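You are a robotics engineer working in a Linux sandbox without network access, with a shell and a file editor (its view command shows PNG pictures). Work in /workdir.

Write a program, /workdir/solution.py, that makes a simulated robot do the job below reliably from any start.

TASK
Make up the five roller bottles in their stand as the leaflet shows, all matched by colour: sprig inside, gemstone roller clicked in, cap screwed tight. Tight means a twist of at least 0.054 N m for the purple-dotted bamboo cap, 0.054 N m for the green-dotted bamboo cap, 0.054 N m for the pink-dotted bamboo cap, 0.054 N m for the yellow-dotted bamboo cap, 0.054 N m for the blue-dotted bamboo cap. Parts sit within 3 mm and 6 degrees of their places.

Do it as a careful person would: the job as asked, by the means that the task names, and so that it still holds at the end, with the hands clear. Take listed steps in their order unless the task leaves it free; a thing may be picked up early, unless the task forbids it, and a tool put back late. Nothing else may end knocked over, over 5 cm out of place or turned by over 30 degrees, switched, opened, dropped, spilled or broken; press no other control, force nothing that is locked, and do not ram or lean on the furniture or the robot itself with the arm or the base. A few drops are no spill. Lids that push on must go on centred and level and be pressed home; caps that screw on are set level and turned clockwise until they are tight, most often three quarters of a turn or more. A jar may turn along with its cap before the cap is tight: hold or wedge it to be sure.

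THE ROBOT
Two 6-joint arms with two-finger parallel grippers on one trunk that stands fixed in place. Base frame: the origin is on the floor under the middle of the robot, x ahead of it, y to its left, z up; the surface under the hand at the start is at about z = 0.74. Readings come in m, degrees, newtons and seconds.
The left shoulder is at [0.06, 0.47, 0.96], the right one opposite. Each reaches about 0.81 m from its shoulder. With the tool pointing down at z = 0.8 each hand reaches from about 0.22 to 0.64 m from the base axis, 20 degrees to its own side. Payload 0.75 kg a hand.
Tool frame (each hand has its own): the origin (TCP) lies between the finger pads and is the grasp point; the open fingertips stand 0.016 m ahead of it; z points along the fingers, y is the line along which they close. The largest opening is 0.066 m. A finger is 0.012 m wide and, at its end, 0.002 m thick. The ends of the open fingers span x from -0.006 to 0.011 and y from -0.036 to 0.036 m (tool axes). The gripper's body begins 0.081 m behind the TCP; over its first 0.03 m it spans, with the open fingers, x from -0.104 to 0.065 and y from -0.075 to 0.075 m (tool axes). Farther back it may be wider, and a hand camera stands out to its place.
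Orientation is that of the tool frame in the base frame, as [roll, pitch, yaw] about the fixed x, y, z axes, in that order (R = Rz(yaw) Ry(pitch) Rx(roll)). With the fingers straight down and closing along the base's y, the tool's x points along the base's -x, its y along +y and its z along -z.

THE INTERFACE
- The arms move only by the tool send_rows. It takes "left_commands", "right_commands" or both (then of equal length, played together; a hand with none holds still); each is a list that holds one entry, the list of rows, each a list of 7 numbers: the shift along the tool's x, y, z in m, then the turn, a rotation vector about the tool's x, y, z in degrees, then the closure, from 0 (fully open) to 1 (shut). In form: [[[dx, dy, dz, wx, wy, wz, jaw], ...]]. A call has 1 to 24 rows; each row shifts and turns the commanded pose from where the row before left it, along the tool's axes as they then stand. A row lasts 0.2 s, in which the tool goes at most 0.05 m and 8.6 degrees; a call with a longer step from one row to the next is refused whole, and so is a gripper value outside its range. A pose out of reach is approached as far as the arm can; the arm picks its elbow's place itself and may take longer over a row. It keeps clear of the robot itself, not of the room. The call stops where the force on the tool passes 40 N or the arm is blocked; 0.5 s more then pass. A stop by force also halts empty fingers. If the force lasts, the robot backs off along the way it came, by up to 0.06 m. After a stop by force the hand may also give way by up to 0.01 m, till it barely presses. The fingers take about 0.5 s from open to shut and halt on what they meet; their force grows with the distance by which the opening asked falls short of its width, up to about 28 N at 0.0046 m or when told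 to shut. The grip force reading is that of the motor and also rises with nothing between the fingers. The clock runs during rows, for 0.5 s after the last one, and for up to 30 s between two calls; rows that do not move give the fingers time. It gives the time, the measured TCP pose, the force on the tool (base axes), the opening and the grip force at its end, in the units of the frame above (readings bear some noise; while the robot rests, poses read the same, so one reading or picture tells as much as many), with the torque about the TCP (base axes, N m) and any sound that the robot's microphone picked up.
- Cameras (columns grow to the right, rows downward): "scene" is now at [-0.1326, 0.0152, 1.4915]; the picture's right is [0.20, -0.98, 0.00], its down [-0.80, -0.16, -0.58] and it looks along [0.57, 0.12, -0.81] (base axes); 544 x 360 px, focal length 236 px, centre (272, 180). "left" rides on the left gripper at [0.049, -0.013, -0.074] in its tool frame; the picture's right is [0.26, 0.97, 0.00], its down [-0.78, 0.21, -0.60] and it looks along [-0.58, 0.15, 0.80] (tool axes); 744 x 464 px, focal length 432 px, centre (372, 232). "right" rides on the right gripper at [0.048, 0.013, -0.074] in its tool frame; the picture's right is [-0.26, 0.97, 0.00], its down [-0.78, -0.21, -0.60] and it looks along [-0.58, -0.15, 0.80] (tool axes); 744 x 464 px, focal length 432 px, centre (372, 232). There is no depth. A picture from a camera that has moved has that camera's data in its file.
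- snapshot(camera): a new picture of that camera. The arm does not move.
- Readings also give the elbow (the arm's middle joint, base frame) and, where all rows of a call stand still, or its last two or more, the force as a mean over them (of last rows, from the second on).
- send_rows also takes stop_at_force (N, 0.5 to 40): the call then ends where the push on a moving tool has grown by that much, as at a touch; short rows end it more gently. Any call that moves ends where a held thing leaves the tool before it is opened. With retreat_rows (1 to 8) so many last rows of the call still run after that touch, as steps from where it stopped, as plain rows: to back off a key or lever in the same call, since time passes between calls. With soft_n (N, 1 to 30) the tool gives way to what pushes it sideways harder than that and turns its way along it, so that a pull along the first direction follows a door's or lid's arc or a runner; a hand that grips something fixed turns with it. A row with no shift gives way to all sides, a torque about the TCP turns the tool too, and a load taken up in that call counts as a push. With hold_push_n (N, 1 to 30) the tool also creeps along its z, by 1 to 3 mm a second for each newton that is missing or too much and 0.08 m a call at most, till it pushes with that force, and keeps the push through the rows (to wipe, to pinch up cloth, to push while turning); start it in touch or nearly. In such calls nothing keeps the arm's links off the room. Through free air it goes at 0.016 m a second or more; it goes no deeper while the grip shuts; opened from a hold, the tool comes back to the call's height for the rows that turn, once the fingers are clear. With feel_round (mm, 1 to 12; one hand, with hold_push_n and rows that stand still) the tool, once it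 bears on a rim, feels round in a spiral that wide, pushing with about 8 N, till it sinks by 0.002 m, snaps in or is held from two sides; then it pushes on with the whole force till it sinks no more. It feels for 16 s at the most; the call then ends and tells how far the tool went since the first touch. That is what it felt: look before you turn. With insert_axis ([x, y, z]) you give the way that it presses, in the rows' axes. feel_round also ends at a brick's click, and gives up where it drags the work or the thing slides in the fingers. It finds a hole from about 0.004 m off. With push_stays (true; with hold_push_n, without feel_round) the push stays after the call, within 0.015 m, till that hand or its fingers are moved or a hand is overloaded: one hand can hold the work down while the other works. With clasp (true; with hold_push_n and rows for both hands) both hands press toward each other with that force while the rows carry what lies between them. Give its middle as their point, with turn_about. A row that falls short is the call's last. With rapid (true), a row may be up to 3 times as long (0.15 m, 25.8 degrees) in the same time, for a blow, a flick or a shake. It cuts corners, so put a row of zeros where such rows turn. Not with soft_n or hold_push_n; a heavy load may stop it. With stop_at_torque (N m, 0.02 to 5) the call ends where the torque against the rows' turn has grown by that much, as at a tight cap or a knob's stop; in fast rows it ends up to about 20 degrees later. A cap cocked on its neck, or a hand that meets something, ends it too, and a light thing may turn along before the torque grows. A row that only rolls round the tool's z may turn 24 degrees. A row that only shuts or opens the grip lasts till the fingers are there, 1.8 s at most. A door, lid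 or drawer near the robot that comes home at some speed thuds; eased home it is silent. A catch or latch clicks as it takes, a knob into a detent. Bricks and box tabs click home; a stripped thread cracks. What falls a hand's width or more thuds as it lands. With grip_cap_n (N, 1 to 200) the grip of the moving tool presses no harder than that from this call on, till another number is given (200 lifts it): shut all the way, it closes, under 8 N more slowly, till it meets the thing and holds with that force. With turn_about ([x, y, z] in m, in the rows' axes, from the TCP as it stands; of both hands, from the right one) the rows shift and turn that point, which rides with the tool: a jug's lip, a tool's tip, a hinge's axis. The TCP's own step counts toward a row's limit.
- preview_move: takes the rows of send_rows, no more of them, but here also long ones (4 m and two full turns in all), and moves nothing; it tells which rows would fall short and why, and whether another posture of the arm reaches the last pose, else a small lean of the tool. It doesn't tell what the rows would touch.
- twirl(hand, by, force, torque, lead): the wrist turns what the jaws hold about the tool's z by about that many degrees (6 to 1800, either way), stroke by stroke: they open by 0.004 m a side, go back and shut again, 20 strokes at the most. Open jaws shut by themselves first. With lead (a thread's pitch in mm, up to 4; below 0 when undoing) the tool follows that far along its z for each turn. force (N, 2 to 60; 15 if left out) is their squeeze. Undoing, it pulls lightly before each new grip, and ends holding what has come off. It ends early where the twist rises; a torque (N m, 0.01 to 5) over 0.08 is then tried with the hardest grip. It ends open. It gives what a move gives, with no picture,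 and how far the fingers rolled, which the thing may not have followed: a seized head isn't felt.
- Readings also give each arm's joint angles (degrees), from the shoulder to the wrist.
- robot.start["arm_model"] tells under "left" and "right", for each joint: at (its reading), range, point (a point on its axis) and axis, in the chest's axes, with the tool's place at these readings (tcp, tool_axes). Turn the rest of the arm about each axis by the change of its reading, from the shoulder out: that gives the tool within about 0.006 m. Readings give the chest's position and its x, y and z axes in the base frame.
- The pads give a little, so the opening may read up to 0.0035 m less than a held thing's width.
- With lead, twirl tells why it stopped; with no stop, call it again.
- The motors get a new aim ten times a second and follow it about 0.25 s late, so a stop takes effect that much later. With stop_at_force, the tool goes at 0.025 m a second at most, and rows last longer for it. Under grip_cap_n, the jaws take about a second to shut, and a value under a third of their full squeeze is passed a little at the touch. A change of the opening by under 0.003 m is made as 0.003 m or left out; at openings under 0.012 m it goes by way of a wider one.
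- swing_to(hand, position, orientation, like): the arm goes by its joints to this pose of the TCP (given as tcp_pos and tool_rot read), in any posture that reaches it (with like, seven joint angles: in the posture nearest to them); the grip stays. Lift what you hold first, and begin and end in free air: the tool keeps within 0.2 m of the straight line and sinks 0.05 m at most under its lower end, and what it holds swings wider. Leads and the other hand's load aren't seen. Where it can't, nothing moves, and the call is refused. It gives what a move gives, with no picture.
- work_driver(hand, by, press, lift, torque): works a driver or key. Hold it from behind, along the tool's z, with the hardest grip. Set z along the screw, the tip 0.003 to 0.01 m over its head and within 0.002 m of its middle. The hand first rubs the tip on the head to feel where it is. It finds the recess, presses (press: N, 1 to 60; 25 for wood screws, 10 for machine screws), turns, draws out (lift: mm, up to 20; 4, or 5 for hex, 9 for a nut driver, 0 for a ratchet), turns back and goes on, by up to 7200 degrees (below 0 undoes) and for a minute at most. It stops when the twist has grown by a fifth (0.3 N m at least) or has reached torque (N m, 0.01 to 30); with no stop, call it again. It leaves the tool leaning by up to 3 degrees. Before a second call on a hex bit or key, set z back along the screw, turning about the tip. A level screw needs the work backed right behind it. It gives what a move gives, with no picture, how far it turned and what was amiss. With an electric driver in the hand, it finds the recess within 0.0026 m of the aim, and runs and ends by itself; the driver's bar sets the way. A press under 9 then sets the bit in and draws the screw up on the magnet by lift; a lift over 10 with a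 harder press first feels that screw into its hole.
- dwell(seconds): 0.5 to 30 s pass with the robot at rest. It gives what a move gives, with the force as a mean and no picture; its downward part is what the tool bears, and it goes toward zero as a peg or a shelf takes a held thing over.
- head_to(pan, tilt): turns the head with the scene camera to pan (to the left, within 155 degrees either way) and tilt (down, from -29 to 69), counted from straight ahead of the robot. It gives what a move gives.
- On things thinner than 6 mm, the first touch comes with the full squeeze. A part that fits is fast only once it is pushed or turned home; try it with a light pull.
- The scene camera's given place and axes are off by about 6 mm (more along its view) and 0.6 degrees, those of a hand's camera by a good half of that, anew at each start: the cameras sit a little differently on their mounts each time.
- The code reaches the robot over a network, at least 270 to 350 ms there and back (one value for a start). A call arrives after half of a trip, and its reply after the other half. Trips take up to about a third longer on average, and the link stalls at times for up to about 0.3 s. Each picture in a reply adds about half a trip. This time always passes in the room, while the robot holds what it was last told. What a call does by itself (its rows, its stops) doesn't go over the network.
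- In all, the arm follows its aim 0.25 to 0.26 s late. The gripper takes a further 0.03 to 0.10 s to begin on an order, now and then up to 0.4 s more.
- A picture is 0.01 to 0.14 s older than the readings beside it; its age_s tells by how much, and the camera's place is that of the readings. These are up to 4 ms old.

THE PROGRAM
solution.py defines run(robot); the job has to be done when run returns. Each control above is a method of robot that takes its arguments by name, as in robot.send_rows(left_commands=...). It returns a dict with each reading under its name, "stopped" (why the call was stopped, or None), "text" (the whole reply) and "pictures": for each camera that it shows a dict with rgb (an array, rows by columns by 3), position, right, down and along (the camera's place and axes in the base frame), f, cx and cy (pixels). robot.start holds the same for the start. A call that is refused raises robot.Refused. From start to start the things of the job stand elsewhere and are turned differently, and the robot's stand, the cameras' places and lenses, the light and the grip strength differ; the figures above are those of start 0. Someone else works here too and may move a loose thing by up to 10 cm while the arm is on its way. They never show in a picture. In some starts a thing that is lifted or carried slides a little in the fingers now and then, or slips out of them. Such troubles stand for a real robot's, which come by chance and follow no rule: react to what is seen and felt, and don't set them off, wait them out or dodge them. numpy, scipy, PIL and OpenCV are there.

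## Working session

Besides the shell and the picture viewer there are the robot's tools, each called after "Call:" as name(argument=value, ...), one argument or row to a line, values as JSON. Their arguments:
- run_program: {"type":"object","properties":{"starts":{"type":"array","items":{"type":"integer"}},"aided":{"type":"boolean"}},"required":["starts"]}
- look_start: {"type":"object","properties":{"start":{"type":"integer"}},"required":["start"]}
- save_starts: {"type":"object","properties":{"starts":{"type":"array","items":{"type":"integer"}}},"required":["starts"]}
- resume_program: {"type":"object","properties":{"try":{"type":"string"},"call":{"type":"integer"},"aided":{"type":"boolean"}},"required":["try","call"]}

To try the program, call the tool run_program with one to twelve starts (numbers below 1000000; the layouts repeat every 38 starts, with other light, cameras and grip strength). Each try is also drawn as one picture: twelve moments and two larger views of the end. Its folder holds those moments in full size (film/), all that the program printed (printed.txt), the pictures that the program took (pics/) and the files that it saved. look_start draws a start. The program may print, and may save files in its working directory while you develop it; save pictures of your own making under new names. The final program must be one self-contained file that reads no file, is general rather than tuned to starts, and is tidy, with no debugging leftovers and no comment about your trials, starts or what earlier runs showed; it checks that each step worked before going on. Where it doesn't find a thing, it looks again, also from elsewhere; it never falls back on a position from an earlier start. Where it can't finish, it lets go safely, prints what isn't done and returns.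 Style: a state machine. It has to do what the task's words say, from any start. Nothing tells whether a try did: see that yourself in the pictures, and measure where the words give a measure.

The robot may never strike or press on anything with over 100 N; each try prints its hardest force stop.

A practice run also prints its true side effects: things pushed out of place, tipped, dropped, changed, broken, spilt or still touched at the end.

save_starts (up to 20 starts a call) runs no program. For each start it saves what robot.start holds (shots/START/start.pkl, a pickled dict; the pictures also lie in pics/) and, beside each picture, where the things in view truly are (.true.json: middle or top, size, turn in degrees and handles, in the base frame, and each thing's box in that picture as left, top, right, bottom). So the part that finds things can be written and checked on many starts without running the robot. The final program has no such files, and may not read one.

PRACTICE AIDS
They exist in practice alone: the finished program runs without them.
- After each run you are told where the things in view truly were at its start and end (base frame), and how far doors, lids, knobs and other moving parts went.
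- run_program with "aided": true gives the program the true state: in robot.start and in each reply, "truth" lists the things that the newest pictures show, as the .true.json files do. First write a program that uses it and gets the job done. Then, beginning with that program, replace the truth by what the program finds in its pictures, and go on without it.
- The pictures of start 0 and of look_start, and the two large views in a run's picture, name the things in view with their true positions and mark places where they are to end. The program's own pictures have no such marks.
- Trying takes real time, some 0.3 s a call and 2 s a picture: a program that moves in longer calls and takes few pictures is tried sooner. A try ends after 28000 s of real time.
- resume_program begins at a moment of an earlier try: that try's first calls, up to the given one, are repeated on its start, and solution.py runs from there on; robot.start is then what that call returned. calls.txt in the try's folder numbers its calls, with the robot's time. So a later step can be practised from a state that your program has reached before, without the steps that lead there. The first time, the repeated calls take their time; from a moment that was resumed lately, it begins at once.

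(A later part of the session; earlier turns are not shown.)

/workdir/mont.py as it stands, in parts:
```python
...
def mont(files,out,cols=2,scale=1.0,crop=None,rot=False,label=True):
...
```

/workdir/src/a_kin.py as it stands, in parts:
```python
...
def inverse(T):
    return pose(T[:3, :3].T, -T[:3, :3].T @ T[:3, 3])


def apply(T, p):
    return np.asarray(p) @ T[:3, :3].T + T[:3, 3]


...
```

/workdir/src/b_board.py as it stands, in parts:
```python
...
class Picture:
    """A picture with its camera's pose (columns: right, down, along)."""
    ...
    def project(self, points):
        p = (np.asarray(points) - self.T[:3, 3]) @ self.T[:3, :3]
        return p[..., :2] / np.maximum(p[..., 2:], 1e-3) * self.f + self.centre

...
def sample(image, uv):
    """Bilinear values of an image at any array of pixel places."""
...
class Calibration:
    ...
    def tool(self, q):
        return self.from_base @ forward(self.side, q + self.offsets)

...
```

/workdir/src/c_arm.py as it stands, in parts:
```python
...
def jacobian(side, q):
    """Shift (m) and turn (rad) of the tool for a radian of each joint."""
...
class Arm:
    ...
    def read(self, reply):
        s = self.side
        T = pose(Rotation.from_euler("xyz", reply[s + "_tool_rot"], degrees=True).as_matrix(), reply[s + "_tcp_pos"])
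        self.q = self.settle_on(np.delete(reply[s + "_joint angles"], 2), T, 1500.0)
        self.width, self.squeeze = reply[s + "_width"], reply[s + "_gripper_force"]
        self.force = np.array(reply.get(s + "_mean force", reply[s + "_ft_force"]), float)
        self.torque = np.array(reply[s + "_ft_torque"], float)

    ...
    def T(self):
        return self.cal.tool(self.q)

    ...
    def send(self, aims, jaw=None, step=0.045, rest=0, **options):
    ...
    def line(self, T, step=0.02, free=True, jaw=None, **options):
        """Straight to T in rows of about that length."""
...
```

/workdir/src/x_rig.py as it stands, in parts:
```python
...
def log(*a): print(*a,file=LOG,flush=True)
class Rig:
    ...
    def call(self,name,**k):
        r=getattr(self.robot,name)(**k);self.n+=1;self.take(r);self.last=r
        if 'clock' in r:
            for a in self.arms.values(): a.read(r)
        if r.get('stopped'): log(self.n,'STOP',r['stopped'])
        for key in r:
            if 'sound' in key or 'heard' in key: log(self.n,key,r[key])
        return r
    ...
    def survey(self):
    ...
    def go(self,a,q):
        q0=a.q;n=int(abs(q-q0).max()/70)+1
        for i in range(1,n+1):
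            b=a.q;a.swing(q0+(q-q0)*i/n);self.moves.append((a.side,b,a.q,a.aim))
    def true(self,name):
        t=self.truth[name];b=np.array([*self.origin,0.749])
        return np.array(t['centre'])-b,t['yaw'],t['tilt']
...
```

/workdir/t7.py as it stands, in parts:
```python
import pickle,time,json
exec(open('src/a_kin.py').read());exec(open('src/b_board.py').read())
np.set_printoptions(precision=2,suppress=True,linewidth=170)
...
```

View /workdir/v/m.png

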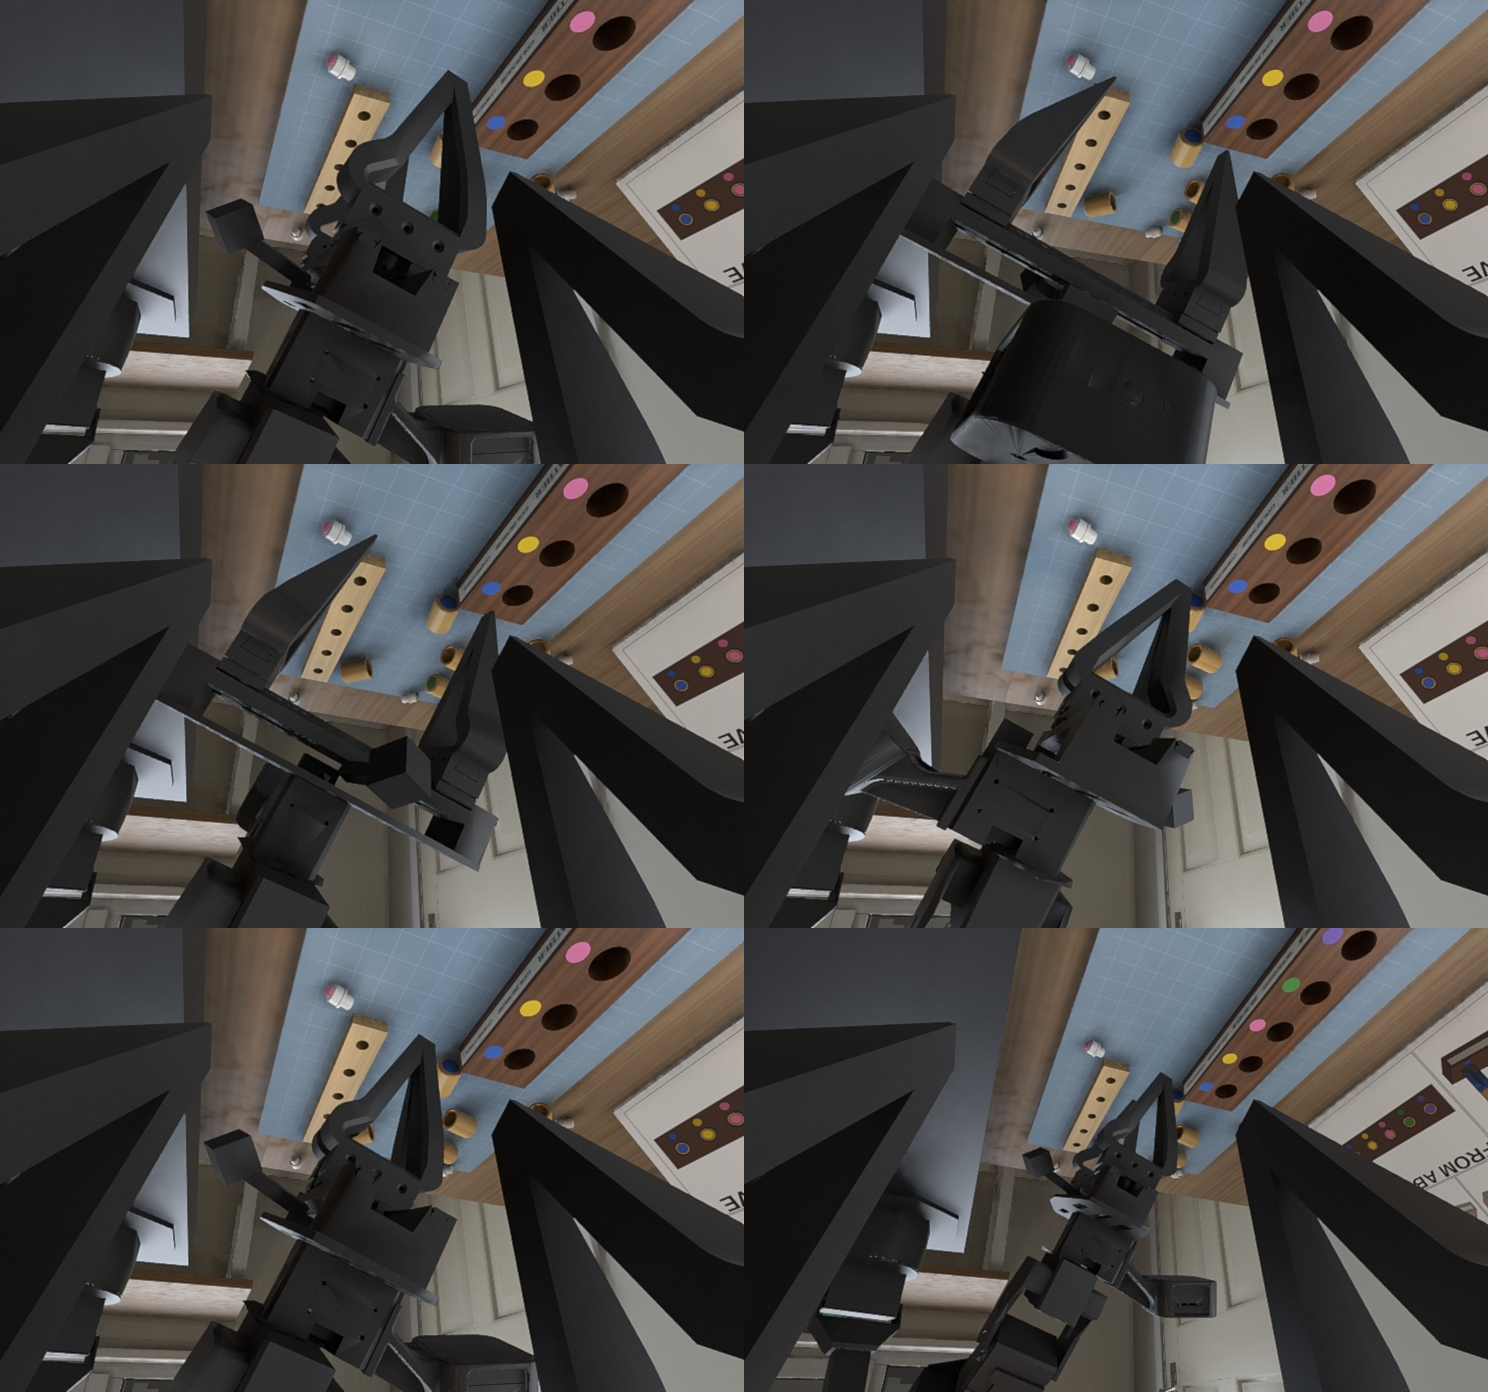

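```bash
cd /workdir; cat > t8.py <<'E'
import pickle,cv2,numpy as np
exec(open('src/a_kin.py').read());exec(open('src/b_board.py').read())
from mont import mont
s=pickle.load(open('runs/009_start1/state.pkl','rb'))
ps=[]
for d in s['pics']:
    if 'other' in d:
        p=Picture.__new__(Picture);p.__dict__.update(d);ps.append(p)
ims=[]
def rect(p,plane,val):
    a,b=np.meshgrid(np.arange(-0.09,0.09,0.00025),np.arange(0.03,-0.13,-0.00025))
    P=np.stack([a,0*a+val,b],-1) if plane=='y' else np.stack([0*a+val,a,b],-1)
    im=sample(p.rgb,p.project(apply(p.other,P)))
    im=(255*(im/255.)**0.55).astype(np.uint8)[:,:,::-1].copy()
    for k in range(-8,9): 
        x=int((k*0.01+0.09)/0.00025);cv2.line(im,(x,0),(x,640),(0,255,255) if k==0 else (0,120,120),1);cv2.putText(im,str(k*10),(x+1,10),0,0.35,(0,0,255))
    for k in range(-12,3):
        y=int((0.03-k*0.01)/0.00025);cv2.line(im,(0,y),(720,y),(0,255,255) if k==0 else (0,120,120),1);cv2.putText(im,str(k*10),(0,y-1),0,0.35,(0,0,255))
    print(apply(inverse(p.other),p.T[:3,3]),p.other_w)
    return im
c=lambda p:apply(inverse(p.other),p.T[:3,3])
ims=[rect(ps[9],'y',np.sign(c(ps[9])[1])*0.008),rect(ps[0],'y',np.sign(c(ps[0])[1])*0.04),rect(ps[2],'x',np.sign(c(ps[2])[0])*0.008),rect(ps[5],'x',np.sign(c(ps[5])[0])*0.008)]
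mont(ims,'v/m.png',2)
E
python t8.py
```

```text
[ 0.05487241  0.31532898 -0.13153885] 0.0
[ 0.03176597  0.19016576 -0.10408488] 0.066
[-0.1905435   0.03109405 -0.10086621] 0.066
[ 0.31572305 -0.05058261 -0.13237485] 0.066
```

View /workdir/v/m.png

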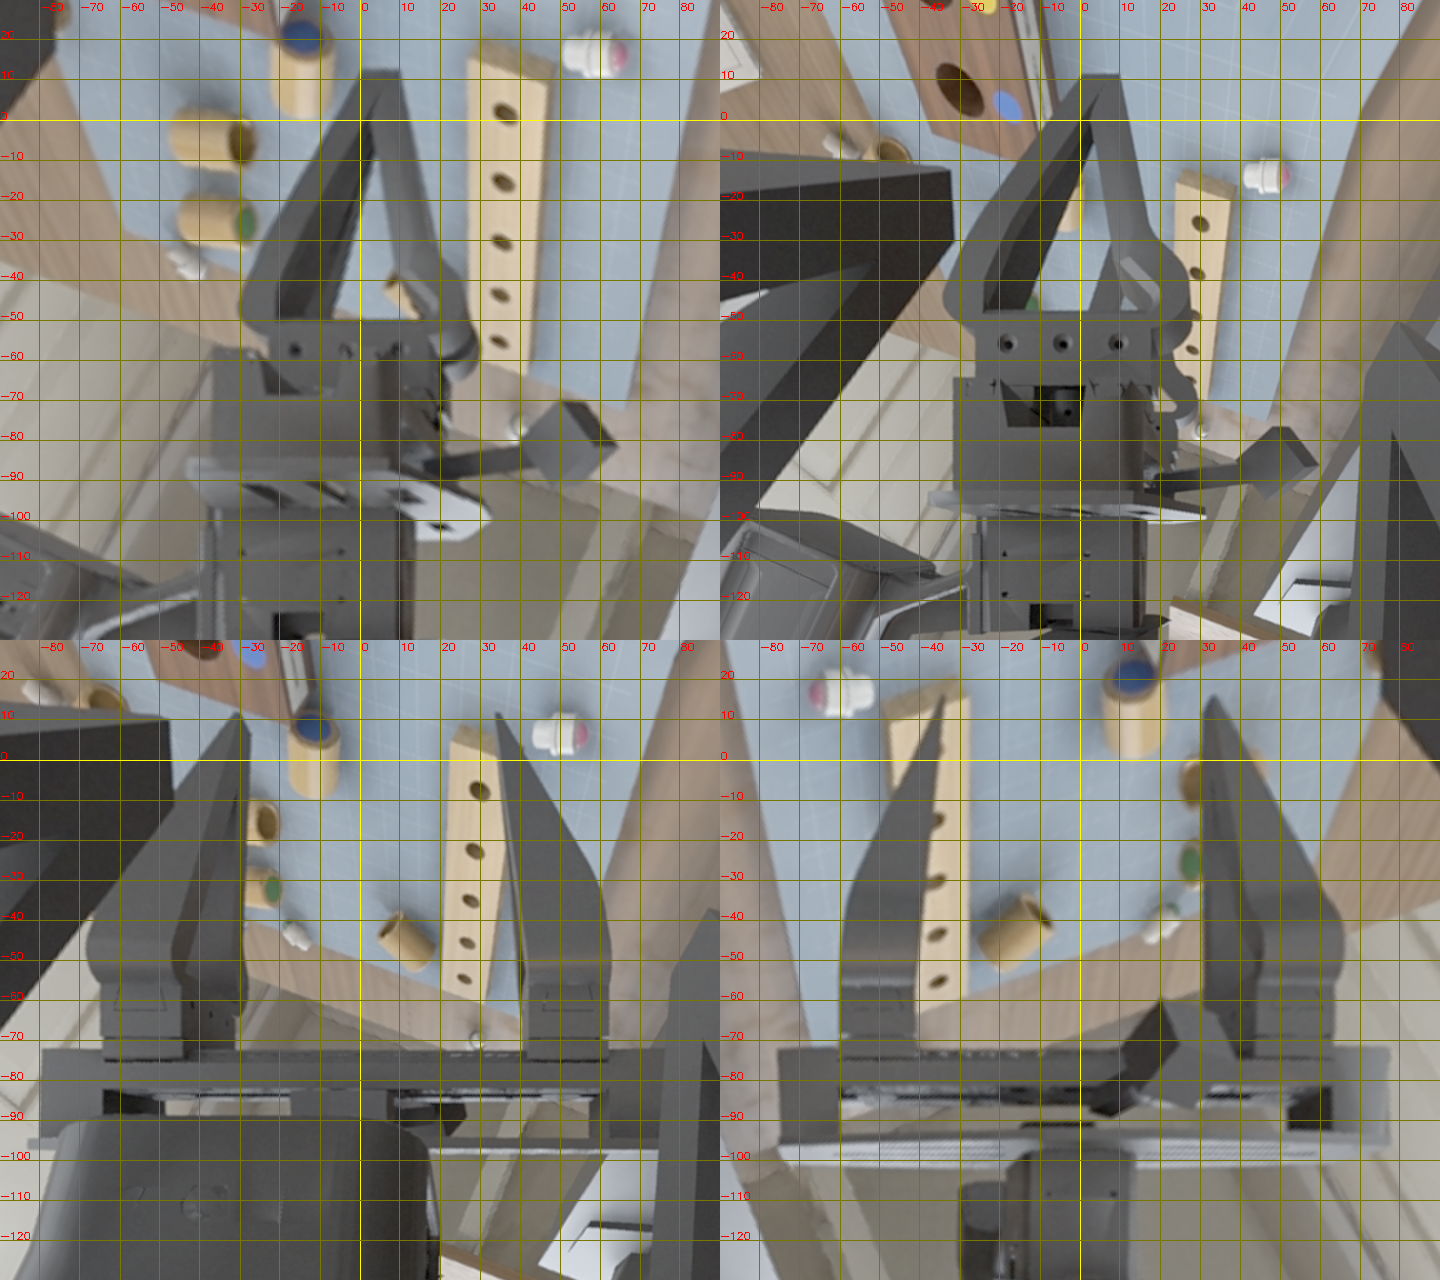

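```bash
cd /workdir; ls runs/009_start1; ls runs | head -30; sed -n '1,8p;205,220p' runs/009_start1/calls.txt | cut -c1-160; tail -32 runs/009_start1/log.txt | cut -c1-200; cat runs/009_start1/pics/214_right.json | head -30
```

```text
calls.txt
film
film.png
log.txt
pics
printed.txt
solution.py
state.pkl
002_start1
004_start0
005_start0
005_start10
005_start2
005_start33
006_start0
006_start10
006_start33
007_start1
008_start1
009_start1
1 1.6 s swing_to
2 3.3 s swing_to
3 4.6 s head_to
4 4.9 s snapshot
5 7.2 s swing_to
6 7.4 s snapshot
7 9.2 s swing_to
8 9.5 s snapshot
    [ 0.52 -0.05  0.46] [ 0.05  0.06 -0.15  1.09  0.2  -1.72]
    [0.04 0.44 0.45] [-0.03  0.04 -0.09  0.97  0.16 -0.84]
    [ 1.07 -0.38  0.01] [ 0.14 -0.02  0.01  0.19  0.06  0.07]
    [ 0.87 -0.4  -0.17] [ 0.08 -0.05  0.07 -0.02 -0.11 -0.03]
    [-1.74 -0.53 -0.3 ] [-0.16  0.11 -0.21 -0.22 -0.05  0.27]
line [ 1.84 -1.71  0.78]
    [-0.9   1.45  0.91] [-0.17  0.03  0.22 -0.86 -0.15  1.36]
    [-1.59  1.16 -0.42] [-0.08 -0.03 -0.03 -0.42  0.37  0.68]
    [-0.07 -0.21  0.36] [ 0.07  0.08  0.09 -1.44 -0.07  1.67]
{1: array([-0.09,  0.21,  0.08,  0.55, -0.21,  0.42]), -1: array([-0.08,  0.14,  0.04, -0.58, -0.05, -0.46])}
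154 1 [-50.56 -29.98  20.45] [ 1.04  1.5  -1.48] gap [-0.04 -1.72  0.15 -1.21 -0.4   1.01] tau [-0.08  0.38 -0.33 -0.   -0.07  0.02]
155 2 [-51.49 -29.66  20.26] [ 0.92  2.32 -1.97] gap [-0.06 -1.54 -0.11 -0.04 -0.09 -0.24] tau [ 0.14  0.51 -0.46 -0.02 -0.13  0.02]
156 3 [-51.58 -29.74  20.35] [ 0.8   1.81 -1.81] gap [-0.07 -1.36 -0.16 -0.68 -0.13  0.41] tau [ 0.03  0.52 -0.3   0.02 -0.06  0.05]
157 4 [-51.45 -29.38  20.67] [ 0.53  1.41 -0.88] gap [-0.05 -1.18 -0.2  -0.63 -0.09  0.66] tau [ 0.06  0.14 -0.38  0.01 -0.05  0.04]
158 5 [-51.74 -29.28  20.88] [ 0.16  1.03 -0.51] gap [-0.08 -0.99 -0.27 -1.07 -0.1   1.01] tau [ 0.14  0.12 -0.2   0.01 -0.05  0.02]
159 6 [-51.29 -28.65  21.45] [-0.15  0.15  0.42] gap [-0.06 -0.82 -0.3  -0.49 -0.06  0.48] tau [ 0.02 -0.21 -0.13  0.02  0.06  0.03]
160 7 [-51.07 -28.3   21.51] [0.08 0.66 0.4 ] gap [-0.07 -0.7  -0.3  -0.45 -0.1   0.31] tau [ 0.08 -0.31 -0.36 -0.   -0.03  0.03]
161 8 [-50.95 -28.04  21.65] [0.31 0.39 0.3 ] gap [-0.07 -0.56 -0.33 -0.48 -0.13  0.27] tau [-0.08 -0.24 -0.28  0.02  0.01  0.05]
162 12 [-50.65 -27.84  18.81] [-1.42 -2.52  3.14] gap [-0.07 -0.42 -0.35 -0.56 -0.25  0.47] tau [-0.08 -0.94  0.37  0.04  0.23  0.01]
163 16 [-49.86 -26.65  18.81] [-4.33 -7.34 10.35] gap [-0.07  0.04 -0.41 -0.23 -0.4   0.08] tau [-0.05 -3.38  0.69  0.07  0.48  0.01]
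164 20 [-49.04 -25.13  18.68] [ -6.85 -12.07  18.37] gap [-0.03  0.46 -0.25 -1.57 -0.47  1.7 ] tau [-0.18 -6.24  0.72 -0.03  0.96 -0.1 ]
165 25 [-48.48 -23.48  18.51] [ -9.87 -16.37  23.73] gap [-0.04  1.02 -0.33 -1.14 -0.62  1.11] tau [-0.08 -7.83  1.41  0.12  1.2  -0.01]
166 STOP stopped in row 5 (right hand): the force on the tool passed its limit at 40 N (the readings are from after the stop); the commanded pose is now the measured one
166 30 [-49.57 -21.01  19.  ] [-11.98 -20.73  30.65] gap [-0.04 -1.1  -0.09 -0.54 -0.11  0.27] tau [ -0.22 -10.61   1.17   0.09   1.39   0.01]
174 5 [-13.13 -61.02  30.03] [ 0.43  1.56 -1.59]
175 10 [ -7.8  -62.22  31.52] [-0.34 -0.27 -1.2 ]
176 14 [ -4.44 -62.43  32.4 ] [-0.26 -0.38 -0.58]
177 18 [ -2.32 -60.45  34.8 ] [-1.67 -1.08 -0.52]
178 22 [  1.11 -59.38  36.25] [-2.06 -1.47  0.22]
179 26 [  6.05 -60.61  37.22] [-1.85 -1.69  0.45]
180 0 [-17.79 -59.41  31.22] [ 1.36  2.73 -2.15]
{'name': 'roller bottle stand', 'centre': [0.421, -0.015, 0.763], 'size': [0.244, 0.064, 0.028], 'yaw': -87.0, 'tilt': 0, 'foot_top_z': [0.749, 0.777]}
{"position": [0.2509, -0.0619, 0.915], "right": [0.1881, 0.9688, 0.162], "down": [0.3164, -0.2159, 0.9237], "along": [0.9298, -0.1224, -0.3471], "f": 431.7, "cx": 372.0, "cy": 232.0, "age_s": 0.025}
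```

```bash
cd /workdir; cat > t9.py <<'E'
import json,glob,numpy as np
S={'l':np.array([.06,.47]),'r':np.array([.06,-.47])}
L={}
for n in range(38):
    T={}
    for f in glob.glob(f'shots/{n}/pics/*.true.json'):
        for t in json.load(open(f))['things']: T[t['name']]=t
    L[n]=T
print(L[0].keys()); print(L[0]['purple-dotted bamboo cap'])
for n,T in L.items():
    b=T.get('blue work board',{}).get('centre')
    out=[]
    for k,t in T.items():
        kind='C' if 'bamboo' in k else 'B' if k.endswith('roller bottle') else 'R' if k.endswith('roller') else None
        if not kind: continue
        p=np.array(t['centre'][:2]);d=min(np.linalg.norm(p-s) for s in S.values())
        if d>0.6: out.append(f"{kind}({p[0]:.2f},{p[1]:.2f}) d{d:.2f}")
    print(n,b[:2] if b else None,len(T),' '.join(out))
E
python t9.py
```

```text
dict_keys(['lavender roller bottle', 'rosemary roller bottle', 'heather roller bottle', 'goldenrod roller bottle', 'goldenrod sprig', 'cornflower roller bottle', 'amethyst roller ball', 'purple-dotted bamboo cap', 'green-dotted bamboo cap', 'pink-dotted bamboo cap', 'yellow-dotted bamboo cap', 'blue-dotted bamboo cap', 'roller bottle stand', 'blue work board', 'candle cup'])
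{'name': 'purple-dotted bamboo cap', 'centre': [0.482, -0.181, 0.761], 'size': [0.023, 0.023, 0.03], 'yaw': -63.0, 'tilt': 90, 'foot_top_z': [0.746, 0.776]}
0 [0.425, -0.015] 15 B(0.61,0.23) d0.60
1 None 16 
2 None 16 
3 None 16 B(0.61,0.10) d0.66 B(0.60,0.14) d0.63
4 None 16 C(0.55,-0.06) d0.64
5 None 16 B(0.61,0.18) d0.62 B(0.61,0.23) d0.60 C(0.61,-0.12) d0.65
6 None 16 
7 None 16 C(0.55,-0.05) d0.65 C(0.55,-0.12) d0.60 C(0.59,-0.10) d0.65
8 None 16 C(0.60,-0.13) d0.64
9 [0.375, 0.135] 16 
10 [0.475, 0.035] 16 B(0.61,0.15) d0.63 C(0.56,-0.13) d0.60 C(0.60,-0.15) d0.63
11 None 16 C(0.59,-0.03) d0.69
12 [0.425, 0.085] 16 
13 None 16 C(0.56,-0.03) d0.67 C(0.60,-0.17) d0.61 C(0.50,-0.06) d0.60
14 None 16 B(0.59,0.13) d0.63 C(0.57,-0.11) d0.63
15 None 16 B(0.50,0.03) d0.62
16 None 16 C(0.56,-0.13) d0.60 C(0.66,-0.19) d0.66
17 None 16 C(0.51,-0.03) d0.63 C(0.55,-0.04) d0.65
18 None 16 B(0.60,0.20) d0.61 B(0.59,0.07) d0.66 B(0.57,0.13) d0.62
19 None 16 B(0.59,0.17) d0.61 C(0.61,-0.10) d0.66
20 None 16 B(0.60,0.13) d0.64 C(0.60,-0.14) d0.63
21 None 16 B(0.59,0.18) d0.61 C(0.59,-0.13) d0.63
22 [0.425, 0.035] 15 B(0.62,0.20) d0.62
23 None 16 B(0.58,0.11) d0.63 B(0.65,0.23) d0.64
24 None 16 C(0.56,-0.13) d0.60
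25 None 16 B(0.59,0.13) d0.63 B(0.59,0.20) d0.60
26 None 16 B(0.60,0.18) d0.61 C(0.60,-0.13) d0.64
27 None 16 B(0.60,0.17) d0.62 C(0.58,-0.09) d0.65 C(0.60,-0.17) d0.61
28 None 16 C(0.56,-0.13) d0.60
29 None 16 B(0.60,0.20) d0.61 C(0.66,-0.13) d0.69
30 None 16 
31 None 16 B(0.61,0.19) d0.61 C(0.61,-0.12) d0.66
32 [0.475, 0.035] 16 B(0.60,0.17) d0.62 C(0.57,-0.13) d0.62
33 [0.425, -0.215] 16 B(0.51,-0.05) d0.62 B(0.46,-0.01) d0.61 B(0.52,0.01) d0.65
34 None 16 C(0.58,-0.12) d0.62
35 None 16 C(0.56,-0.13) d0.60
36 [0.475, 0.085] 15 C(0.54,-0.09) d0.61 C(0.60,-0.11) d0.65
37 [0.425, 0.085] 16 C(0.53,-0.06) d0.63
```

View /workdir/runs/009_start1/film.png

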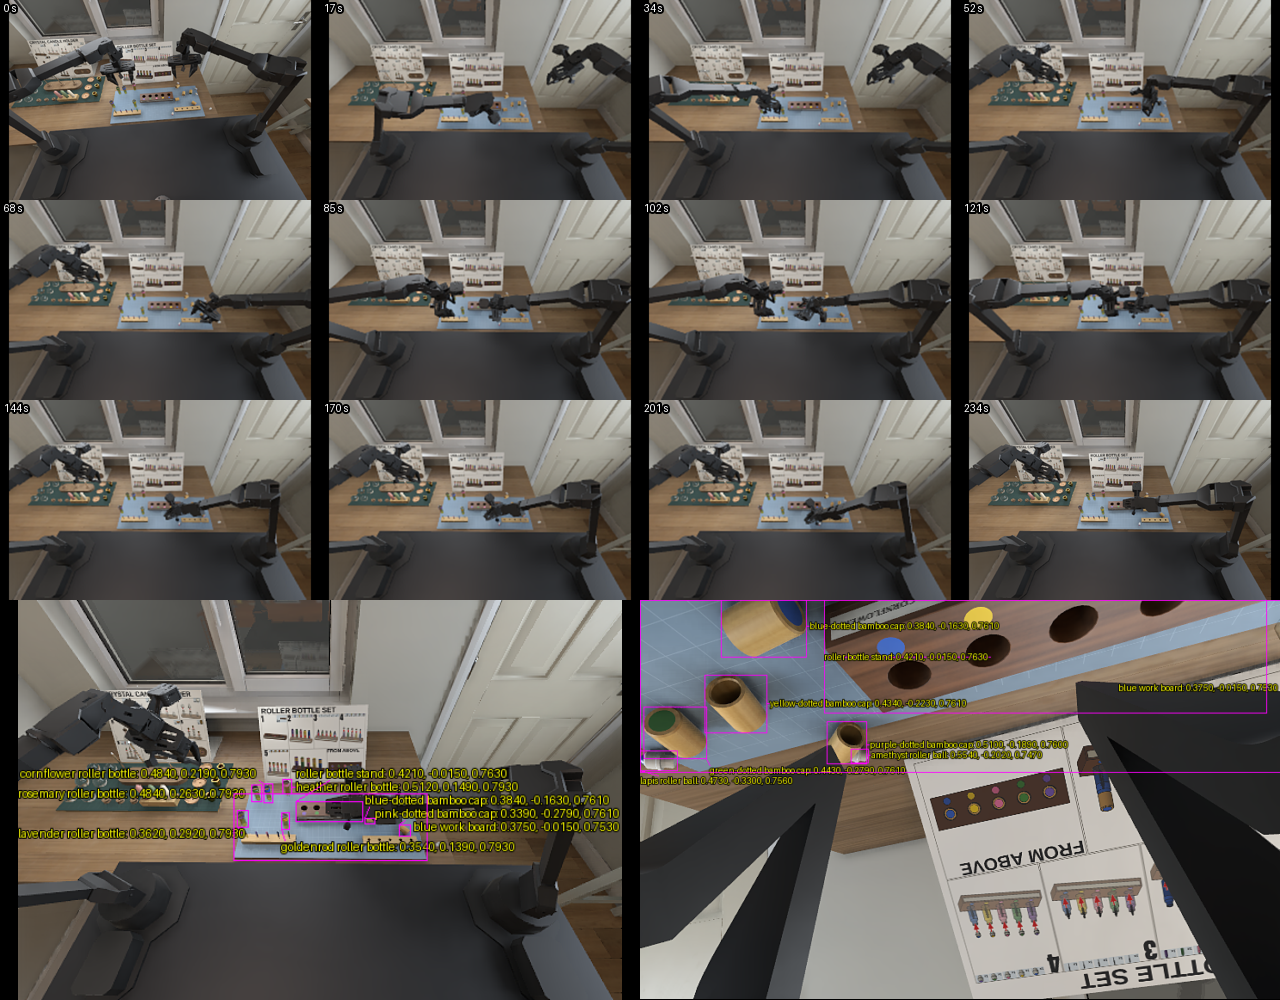

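```bash
cd /workdir; ls runs/009_start1/film; tail -5 runs/009_start1/calls.txt; grep -c . runs/009_start1/calls.txt; sed -n '56,76p' runs/009_start1/calls.txt | tr '\n' ';'; head -30 runs/009_start1/log.txt | cut -c1-60 | tr '\n' ';'
```

```text
00_0s.png
01_17s.png
02_34s.png
03_52s.png
04_68s.png
05_85s.png
06_102s.png
07_121s.png
08_144s.png
09_170s.png
10_201s.png
11_234s.png
179 228.4 s send_rows
180 230.2 s send_rows
181 232.2 s send_rows
182 233.6 s send_rows
183 233.9 s snapshot
183
56 68.4 s swing_to;57 68.7 s snapshot;58 70.9 s swing_to;59 72.9 s swing_to;60 74.4 s swing_to;61 76.0 s send_rows;62 77.9 s swing_to;63 78.2 s snapshot;64 79.8 s swing_to;65 80.1 s snapshot;66 81.8 s swing_to;67 83.4 s swing_to;68 85.0 s send_rows;69 86.4 s swing_to;70 86.7 s snapshot;71 88.3 s swing_to;72 88.6 s snapshot;73 90.6 s swing_to;74 92.3 s swing_to;75 94.1 s swing_to;76 95.7 s send_rows;board [ 0.39 -0.03  0.75] 0.6967373875922767;6 left view [ 50.  21.  79.   0.  91. -15.] [-0.07  0.18  0.;8 left view [ 32.   3. 105.  11.  89.   3.] [-0.08  0.29  0.;10 left view [ 33.   7. 101.   2.  80.  20.] [-0.03  0.29  0;13 left view [ 44.  19.  89. -21.  73. -54.] [0.04 0.22 0.19;15 left view [ 75.  34.  67. -32.  95. -60.] [-0.1   0.05  0;18 left view [ 37.  10. 109.  38.  73.  34.] [-0.1   0.17  0;21 left view [ 63.  -2. 121. -34.  88. -50.] [-0.12  0.32  0;24 left view [  51.   12.  113.  -40.   40. -133.] [0.01 0.1;26 left view [ 40.  18. 100.   1.  64. -83.] [-0.01  0.21  0;30 left view [ 54.  -2. 131.  11.  33.  64.] [-0.13  0.18  0;left [ -0.57  -0.22  -0.27   2.12  -3.04   2.84   0.16   0.1;33 right view [ 45.  12.  94.   0.  86. -15.] [-0.07 -0.17  ;35 right view [ 27.  -2. 111.  15.  83.   4.] [-0.08 -0.28  ;37 right view [ 28.   2. 108.   6.  73.  20.] [-0.03 -0.28  ;40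 right view [ 41.  14.  97. -17.  66. -54.] [ 0.05 -0.22  ;42 right view [ 74.  26.  78. -27.  85. -57.] [-0.1  -0.05  ;45 right view [ 33.   4. 117.  42.  67.  31.] [-0.1  -0.17  ;48 right view [ 60.  -7. 126. -29.  82. -48.] [-0.11 -0.31  ;51 right view [  49.    7.  120.  -38.   33. -129.] [ 0.02 -;53 right view [ 36.  12. 108.   6.  56. -84.] [-0.01 -0.21  ;57 right view [ 52.  -8. 138.  16.  27.  65.] [-0.13 -0.18  ;right [  0.45   0.14  -0.05  -1.6    1.95   2.4    0.15   0.;63 shot;65 shot;70 shot;72 shot;78 shot;80 shot;86 shot;
```

```bash
cd /workdir; python - <<'E'
s=open('src/x_rig.py').read()
s+='''
import io
def dump(obj,path,robot):
    class P(pickle.Pickler):
        def persistent_id(self,o):
            if o is robot: return 'robot'
            if isinstance(o,type) and globals().get(o.__name__) is o and o.__module__==Rig.__module__: return 'class:'+o.__name__
    with open(path,'wb') as f: P(f).dump(obj)
def load(path,robot):
    class U(pickle.Unpickler):
        def persistent_load(self,i): return robot if i=='robot' else globals()[i[6:]]
    return U(open(path,'rb')).load()
def check(rig):
    pics,rig.pics=rig.pics,[];last,rig.last=rig.last,None
    dump(rig,f'ck_{rig.n}.pkl',rig.robot);rig.pics=pics;rig.last=last;log('checkpoint',rig.n)
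def begin(robot,ck=None):
    if ck: return load('/workdir/runs/'+ck,robot)
    rig=Rig(robot);rig.survey();check(rig);return rig
'''
open('src/x_rig.py','w').write(s)
E
cat > src/x5.py <<'E'
def run(robot):
    rig=begin(robot);L,R=rig.arms['left'],rig.arms['right'];D=[]
    rng=np.random.default_rng(1)
    def rec(tag):
        r=rig.last;D.append(dict(tag=tag,q=R.q.copy(),aim=R.aim.copy(),F=R.force.copy(),F1=np.array(r['right_ft_force']),M=R.torque.copy(),t=r['clock'],raw=np.array(r['right_joint angles'])))
    try:
        for name,q0 in (('far',np.array([45,38,62,5,50,0.])),('mid',np.array([40,10,95,20,70,30.]))):
            log(name,R.cal.tool(q0)[:3,3])
            rig.go(R,q0);rec(name+' swing');a0=R.aim.copy()
            for k in range(3): R.send([],rest=4);rec(name+' rest')
            log(rig.last['text'])
            rig.call('dwell',seconds=4);rec(name+' dwell')
            log(rig.last['text'])
            amp=np.array([0.6,1.2,1.0,0.8,0.8,0.8])
            for u in list(np.arange(0,1,0.125))+list(np.arange(1,-1,-0.125))+list(np.arange(-1,0.51,0.125)):
                R.send([a0+amp*u*np.array([1,-1,1,1,1,1])],rest=3);rec(name+' sweep')
            rig.go(R,q0+[3,-3,3,3,3,3]);rig.go(R,q0);rec(name+' swing')
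            for k in range(12):
                R.send([R.aim+rng.normal(size=6)*[1.5,1,1,2,2,2]*(1 if k%2==0 else 0)+(a0-R.aim)*(k%2)],rest=3);rec(name+' step')
    finally: pickle.dump(D,open('D.pkl','wb'))
E
cat > b.sh <<'E'
#!/bin/bash
cd /workdir; cat src/a_kin.py src/b_board.py src/c_arm.py src/x_rig.py src/$1.py > solution.py; python mock.py ${2:-1} 2>&1 | tail -8
E
chmod +x b.sh; ./b.sh x5; grep -E "far|mid" /tmp/mk/log.txt
```

```text
calls 149
far [0.1  0.02 0.19]
mid [-0.05 -0.12  0.23]
```

Call:
run_program(
  starts=[1],
  aided=true,
)

```text
start 1: the program ran to its end; ended at 256 s after 170 calls; force stops 0; side effects: none; picture: runs/010_start1/film.png
truly, at the start (base frame, m): lavender roller bottle middle [0.362, 0.292, 0.793], turned -107.0 degrees; lavender sprig middle [0.3, 0.229, 0.78], turned -90.0 degrees; rosemary roller bottle middle [0.484, 0.263, 0.793], turned -27.0 degrees; heather roller bottle middle [0.512, 0.149, 0.793], turned 118.0 degrees; heather sprig middle [0.3, 0.193, 0.78], turned -90.0 degrees; goldenrod roller bottle middle [0.354, 0.139, 0.793], turned -102.0 degrees; goldenrod sprig middle [0.3, 0.265, 0.78], turned -90.0 degrees; cornflower roller bottle middle [0.484, 0.219, 0.793], turned 97.0 degrees; amethyst roller ball middle [0.554, -0.202, 0.747], turned -60.0 degrees; purple-dotted bamboo cap middle [0.509, -0.189, 0.76], turned 44.0 degrees; jade roller ball middle [0.423, -0.32, 0.756], turned -34.0 degrees; green-dotted bamboo cap middle [0.443, -0.28, 0.761], turned -109.0 degrees; pink-dotted bamboo cap middle [0.339, -0.28, 0.761], turned -48.0 degrees; citrine roller ball middle [0.291, -0.389, 0.747], turned -141.0 degrees; yellow-dotted bamboo cap middle [0.434, -0.223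, 0.761], turned 74.0 degrees; lapis roller ball middle [0.473, -0.33, 0.756], turned -50.0 degrees
truly, at the end (base frame, m): lavender roller bottle middle [0.362, 0.292, 0.793], turned -107.0 degrees; lavender sprig middle [0.3, 0.229, 0.78], turned -90.0 degrees; rosemary roller bottle middle [0.484, 0.263, 0.793], turned -27.0 degrees; rosemary sprig middle [0.3, 0.121, 0.78], turned -90.0 degrees; heather roller bottle middle [0.512, 0.149, 0.793], turned 118.0 degrees; heather sprig middle [0.3, 0.193, 0.78], turned -90.0 degrees; goldenrod roller bottle middle [0.354, 0.139, 0.793], turned -102.0 degrees; goldenrod sprig middle [0.3, 0.265, 0.78], turned -90.0 degrees; cornflower roller bottle middle [0.484, 0.219, 0.793], turned 97.0 degrees; cornflower sprig middle [0.3, 0.157, 0.78], turned -90.0 degrees; amethyst roller ball middle [0.554, -0.202, 0.747], turned -60.0 degrees; purple-dotted bamboo cap middle [0.509, -0.189, 0.76], turned 44.0 degrees; green-dotted bamboo cap middle [0.443, -0.28, 0.761], turned -109.0 degrees; pink-dotted bamboo cap middle [0.339, -0.28, 0.761], turned -48.0 degrees; yellow-dotted bamboo cap middle [0.434, -0.223, 0.761], turned 74.0 degrees; lapis roller ball middle [0.473, -0.33, 0.756], turned -50.0 degrees
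```

```bash
cd /workdir; grep -A40 "^far" runs/010_start1/log.txt | grep -iE "right|mean|clock" | head -14 | cut -c1-150; cat > t10.py <<'E'
import pickle,numpy as np
exec(open('src/a_kin.py').read());exec(open('src/b_board.py').read());exec(open('src/c_arm.py').read())
np.set_printoptions(precision=2,suppress=True,linewidth=200,formatter={'float':lambda x:f'{x:5.2f}'})
D=pickle.load(open('runs/010_start1/D.pkl','rb'))
q0=None
for d in D:
    if 'swing' in d['tag']: q0=d['aim']
    tau=-jacobian('right',d['q']).T@np.r_[d['F'],d['M']]
    d['tau']=tau
    if d['tag'].startswith('far'): print(d['tag'][4:8],'q',d['q']-q0,'gap',d['aim']-d['q'],'tau',tau)
for nm in('far','mid'):
    E=[d for d in D if d['tag'].startswith(nm)]
    g=np.array([d['aim']-d['q'] for d in E]);t=np.array([d['tau'] for d in E])
    for j in range(6):
        k=np.polyfit(g[:,j],t[:,j],1);print(nm,j+1,k,'res',np.std(t[:,j]-np.polyval(k,g[:,j])).round(3),'tau range',np.percentile(t[:,j],[3,97]),'gap',np.percentile(g[:,j],[3,97]))
E
python t10.py
```

```text
clock: 77.9
left_mean force: [0.39, -0.16, 0.01]
right_tcp_pos: [0.4929, -0.0153, 0.9374]
right_tool_rot: [174.1, 30.0, -139.0]
right_ft_force: [-1.7, -1.8, -0.4]
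right_mean force: [-2.59, -2.56, 0.09]
right_ft_torque: [-0.04, 0.0, 0.01]
right_width: 0.066
right_gripper_force: 0.1
right_joint angles: [45.2, 38.0, 0.0, 61.7, 4.9, 50.2, 0.4]
right_elbow: [0.223, -0.3059, 1.16]
right joints allow a turn about the tool's z of: [170.0, -170.0]
clock: 82.7
left_mean force: [0.43, -0.31, 0.03]
swin q [ 0.03  0.37  0.84 -0.26  0.50  0.19] gap [-0.03 -0.37 -0.84  0.26 -0.50 -0.19] tau [-0.32 -0.50 -1.39  0.01 -0.99  0.03]
rest q [ 0.03  0.40  0.78 -0.22  0.43  0.17] gap [-0.03 -0.40 -0.78  0.22 -0.43 -0.17] tau [-0.13 -0.20 -0.93  0.01 -0.72  0.02]
rest q [ 0.03  0.44  0.71 -0.23  0.43  0.17] gap [-0.03 -0.44 -0.71  0.23 -0.43 -0.17] tau [ 0.01 -0.21 -0.89  0.04 -0.69  0.02]
rest q [ 0.02  0.45  0.69 -0.23  0.42  0.21] gap [-0.02 -0.45 -0.69  0.23 -0.42 -0.21] tau [-0.08 -0.05 -0.80  0.03 -0.65  0.02]
dwel q [ 0.03  0.54  0.51 -0.23  0.43  0.21] gap [-0.03 -0.54 -0.51  0.23 -0.43 -0.21] tau [-0.02 -0.17 -0.89 -0.02 -0.64 -0.02]
swee q [ 0.04  0.56  0.48 -0.23  0.41  0.22] gap [-0.04 -0.56 -0.48  0.23 -0.41 -0.22] tau [ 0.09 -0.13 -0.81  0.00 -0.62 -0.04]
swee q [ 0.04  0.59  0.44 -0.23  0.44  0.22] gap [ 0.03 -0.74 -0.31  0.33 -0.34 -0.12] tau [ 0.05 -0.08 -0.27  0.04 -0.22  0.02]
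swee q [ 0.05  0.61  0.34 -0.15  0.66  0.26] gap [ 0.10 -0.91 -0.09  0.35 -0.46 -0.06] tau [ 0.01 -0.27 -0.96  0.02 -0.66 -0.04]
swee q [ 0.16  0.63  0.29 -0.17  0.66  0.41] gap [ 0.07 -1.08  0.08  0.47 -0.36 -0.11] tau [ 0.03  0.17  0.01  0.01 -0.04  0.02]
swee q [ 0.16  0.65  0.69  0.43  0.53  0.39] gap [ 0.14 -1.25 -0.19 -0.03 -0.13  0.01] tau [-0.18  0.30  0.70 -0.05  0.41 -0.01]
swee q [ 0.16  0.65  0.70  0.43  0.53  0.39] gap [ 0.21 -1.40 -0.08  0.07 -0.03  0.11] tau [-0.06  0.08  0.49 -0.05  0.35 -0.01]
swee q [ 0.21  0.65  0.96  0.45  0.39  0.36] gap [ 0.24 -1.55 -0.21  0.15  0.21  0.24] tau [ 0.11  0.37  0.93 -0.02  0.59 -0.01]
swee q [ 0.24  0.60  1.08  0.94  0.73  0.37] gap [ 0.29 -1.65 -0.21 -0.24 -0.03  0.33] tau [ 0.06 -0.04  0.33  0.02  0.34  0.01]
swee q [ 0.34  0.58  1.07  0.96  0.83  0.51] gap [ 0.26 -1.78 -0.07 -0.16 -0.03  0.29] tau [ 0.12 -0.25  0.23  0.08  0.30  0.01]
swee q [ 0.36  0.57  1.07  0.95  0.83  0.52] gap [ 0.17 -1.62 -0.19 -0.25 -0.13  0.18] tau [-0.20 -0.30 -0.06 -0.02  0.05  0.03]
swee q [ 0.38  0.58  1.16  0.46  0.50  0.67] gap [ 0.07 -1.48 -0.41  0.14  0.10 -0.07] tau [ 0.18  0.03  0.53 -0.05  0.43 -0.06]
swee q [ 0.39  0.58  1.09  0.43  0.70  0.70] gap [-0.01 -1.33 -0.46  0.07 -0.20 -0.20] tau [ 0.07 -0.44 -0.59  0.03 -0.29 -0.01]
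swee q [ 0.36  0.56  0.96  0.46  0.71  0.68] gap [-0.06 -1.16 -0.46 -0.06 -0.31 -0.28] tau [-0.27 -0.57 -0.88 -0.05 -0.49 -0.00]
swee q [ 0.39  0.52  0.52  0.16  0.85  0.69] gap [-0.17 -0.97 -0.14  0.14 -0.55 -0.39] tau [ 0.03 -0.28 -0.93  0.01 -0.66 -0.02]
swee q [ 0.36  0.56  0.47 -0.08  0.52  0.70] gap [-0.21 -0.86 -0.22  0.28 -0.32 -0.50] tau [ 0.08  0.32  0.31 -0.06  0.12 -0.04]
swee q [ 0.20  0.58  0.49 -0.04  0.53  0.38] gap [-0.13 -0.73 -0.37  0.14 -0.43 -0.28] tau [-0.07 -0.07 -0.44 -0.05 -0.33 -0.03]
swee q [ 0.14  0.58  0.37 -0.04  0.50  0.16] gap [-0.14 -0.58 -0.37  0.04 -0.50 -0.16] tau [-0.13  0.08 -0.60  0.02 -0.53  0.02]
swee q [ 0.02  0.66  0.37  0.02  0.51 -0.01] gap [-0.09 -0.51 -0.49 -0.12 -0.61 -0.09] tau [-0.20  0.04 -0.73 -0.02 -0.63 -0.00]
swee q [-0.03  0.67  0.36 -0.07 -0.04 -0.13] gap [-0.12 -0.37 -0.61 -0.13 -0.16 -0.07] tau [-0.19  0.19 -0.25 -0.06 -0.32  0.01]
swee q [-0.05  0.91  0.30 -0.05 -0.07 -0.14] gap [-0.17 -0.46 -0.68 -0.25 -0.23 -0.16] tau [-0.15 -0.39 -1.16 -0.04 -0.82 -0.01]
swee q [-0.25  1.07  0.03 -0.06 -0.03 -0.32] gap [-0.05 -0.47 -0.53 -0.34 -0.37 -0.08] tau [-0.12  0.02 -0.73 -0.01 -0.57 -0.01]
swee q [-0.25  1.28 -0.22 -0.63 -0.01 -0.40] gap [-0.13 -0.53 -0.40  0.13 -0.49 -0.10] tau [-0.11 -0.26 -1.07 -0.01 -0.79  0.00]
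swee q [-0.25  1.33 -0.29 -0.63  0.01 -0.40] gap [-0.20 -0.43 -0.46  0.03 -0.61 -0.20] tau [-0.08 -0.02 -0.86 -0.01 -0.75 -0.00]
swee q [-0.29  1.39 -0.29 -0.64 -0.17 -0.43] gap [-0.23 -0.34 -0.59 -0.06 -0.53 -0.27] tau [ 0.01  0.36 -0.42 -0.00 -0.51 -0.00]
swee q [-0.51  1.57 -0.17 -0.67 -0.89 -0.78] gap [-0.09 -0.37 -0.83 -0.13  0.09 -0.02] tau [ 0.02  0.21 -0.08 -0.01 -0.16 -0.02]
swee q [-0.50  1.58 -0.14 -0.79 -0.89 -0.73] gap [-0.02 -0.53 -0.73  0.09  0.19  0.03] tau [ 0.05  0.35  0.41 -0.02  0.18 -0.02]
swee q [-0.53  1.59 -0.01 -0.48 -0.87 -0.80] gap [ 0.08 -0.69 -0.74 -0.12  0.27  0.20] tau [ 0.19  0.23  0.46  0.08  0.34  0.03]
swee q [-0.52  1.59  0.03 -0.48 -0.86 -0.80] gap [ 0.14 -0.84 -0.65 -0.02  0.36  0.30] tau [-0.20  0.55  0.73 -0.03  0.40  0.04]
swee q [-0.50  1.61  0.01 -0.34 -0.48 -0.78] gap [ 0.20 -1.01 -0.51 -0.06  0.08  0.38] tau [ 0.11 -0.05  0.10  0.07  0.13  0.02]
swee q [-0.45  1.59  0.05 -0.34 -0.48 -0.61] gap [ 0.23 -1.14 -0.43  0.04  0.18  0.31] tau [-0.05  0.18  0.66 -0.04  0.50  0.00]
swee q [-0.40  1.59  0.67 -0.18 -0.31 -0.63] gap [ 0.25 -1.29 -0.92 -0.02  0.11  0.43] tau [ 0.15 -0.05  0.42  0.06  0.42  0.05]
swee q [-0.35  1.55  0.68 -0.19 -0.30 -0.46] gap [ 0.28 -1.40 -0.80  0.09  0.20  0.36] tau [-0.05 -0.37  0.03 -0.05  0.18 -0.05]
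swee q [-0.30  1.50  0.58 -0.15  0.31 -0.32] gap [ 0.30 -1.50 -0.58  0.15 -0.31  0.32] tau [ 0.14 -0.51 -0.38  0.14 -0.09  0.09]
swee q [-0.10  1.50  0.52 -0.16  0.34 -0.09] gap [ 0.17 -1.65 -0.40  0.26 -0.24  0.19] tau [ 0.00  0.01  0.62 -0.03  0.49 -0.03]
swee q [-0.05  1.44  0.60  0.26  0.32  0.07] gap [ 0.20 -1.74 -0.35 -0.06 -0.12  0.13] tau [ 0.14 -0.31  0.46  0.03  0.51  0.02]
swee q [ 0.10  1.43  0.68  0.15  0.33  0.23] gap [ 0.13 -1.88 -0.31  0.15 -0.03  0.07] tau [ 0.11 -0.05  1.00 -0.04  0.83 -0.03]
swee q [ 0.30  1.39  0.73  0.02  0.42  0.51] gap [ 0.00 -1.99 -0.23  0.38 -0.02 -0.11] tau [ 0.17 -0.40  0.58  0.05  0.65  0.01]
swin q [-0.35  0.53  0.66  0.61  0.63 -0.10] gap [ 0.35 -0.53 -0.66 -0.61 -0.63  0.10] tau [ 0.35  0.16 -0.64  0.06 -0.61 -0.01]
step q [ 0.44  1.13  0.73 -2.18  1.53  0.51] gap [ 0.08 -0.31 -0.40 -0.42  0.28  0.38] tau [ 0.03  0.57  0.24 -0.02  0.00 -0.00]
step q [ 0.41  1.17  0.10  0.19  0.97  0.51] gap [-0.13 -1.24 -0.19  0.29 -0.81 -0.17] tau [-0.05 -0.63 -0.94  0.05 -0.59  0.01]
step q [-0.70  1.15 -0.25  1.37  0.66  0.04] gap [-0.13 -1.38 -0.32  0.31 -0.42 -0.28] tau [ 0.06 -0.53 -0.71  0.02 -0.42  0.00]
step q [ 0.33  1.15 -0.03  0.62  0.47  0.44] gap [-0.05 -1.21 -0.06 -0.14 -0.31 -0.10] tau [-0.03  0.19  0.55 -0.11  0.39 -0.07]
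step q [-3.78  0.38  0.24 -0.38  0.73  0.91] gap [-0.01 -2.33 -0.51  0.01 -0.14 -0.14] tau [ 0.18 -0.67  0.22 -0.01  0.43 -0.03]
step q [ 0.39  0.58  0.12  0.33  0.60  0.52] gap [-0.12 -0.64 -0.21  0.14 -0.44 -0.18] tau [-0.12 -0.16 -0.58 -0.00 -0.47  0.00]
step q [-0.31  0.53  0.16  0.41 -1.50 -0.78] gap [-0.19 -2.24 -0.09  0.28 -0.80 -0.25] tau [ 0.00 -0.64 -0.13 -0.00  0.08 -0.01]
step q [ 0.27  0.58  0.34  0.54 -0.27  0.02] gap [ 0.01 -0.64 -0.43 -0.07  0.43  0.32] tau [ 0.03  0.44  0.50 -0.02  0.26  0.01]
step q [ 0.99  1.21  0.58 -0.76  1.29 -0.89] gap [ 0.18 -0.39 -0.35 -0.40  0.33  0.22] tau [ 0.08  0.54  0.31 -0.02  0.09 -0.03]
step q [ 0.47  1.17  0.72  0.23  0.00  0.15] gap [-0.19 -1.24 -0.81  0.24  0.16  0.19] tau [ 0.03  0.25  0.69  0.07  0.46  0.05]
step q [ 0.42  1.15 -0.23 -1.38  0.57 -0.69] gap [-0.06 -0.94 -0.85 -0.36 -0.01  0.10] tau [ 0.04 -0.52 -0.93  0.02 -0.52 -0.02]
step q [ 0.45  1.18  0.22 -0.18  0.22  0.71] gap [-0.17 -1.25 -0.31  0.65 -0.07 -0.37] tau [-0.15  0.03  0.36 -0.02  0.33  0.02]
far 1 [ 0.33 -0.01] res 0.119 tau range [-0.23  0.19] gap [-0.20  0.29]
far 2 [ 0.25  0.19] res 0.294 tau range [-0.64  0.54] gap [-2.09 -0.36]
far 3 [ 0.57  0.10] res 0.627 tau range [-1.10  0.81] gap [-0.84 -0.07]
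far 4 [ 0.01 -0.00] res 0.044 tau range [-0.06  0.08] gap [-0.41  0.41]
far 5 [ 1.10  0.12] res 0.347 tau range [-0.80  0.61] gap [-0.69  0.34]
far 6 [ 0.04 -0.00] res 0.027 tau range [-0.05  0.05] gap [-0.38  0.38]
mid 1 [ 0.71  0.03] res 0.162 tau range [-0.27  0.35] gap [-0.24  0.24]
mid 2 [ 0.14  0.03] res 0.164 tau range [-0.46  0.30] gap [-1.70 -0.29]
mid 3 [ 1.41  0.55] res 0.49 tau range [-0.89  0.95] gap [-0.77  0.17]
mid 4 [ 0.03  0.00] res 0.052 tau range [-0.08  0.11] gap [-0.20  0.46]
mid 5 [ 1.24  0.28] res 0.373 tau range [-0.59  0.73] gap [-0.49  0.34]
mid 6 [ 0.04  0.01] res 0.022 tau range [-0.03  0.06] gap [-0.37  0.33]
```

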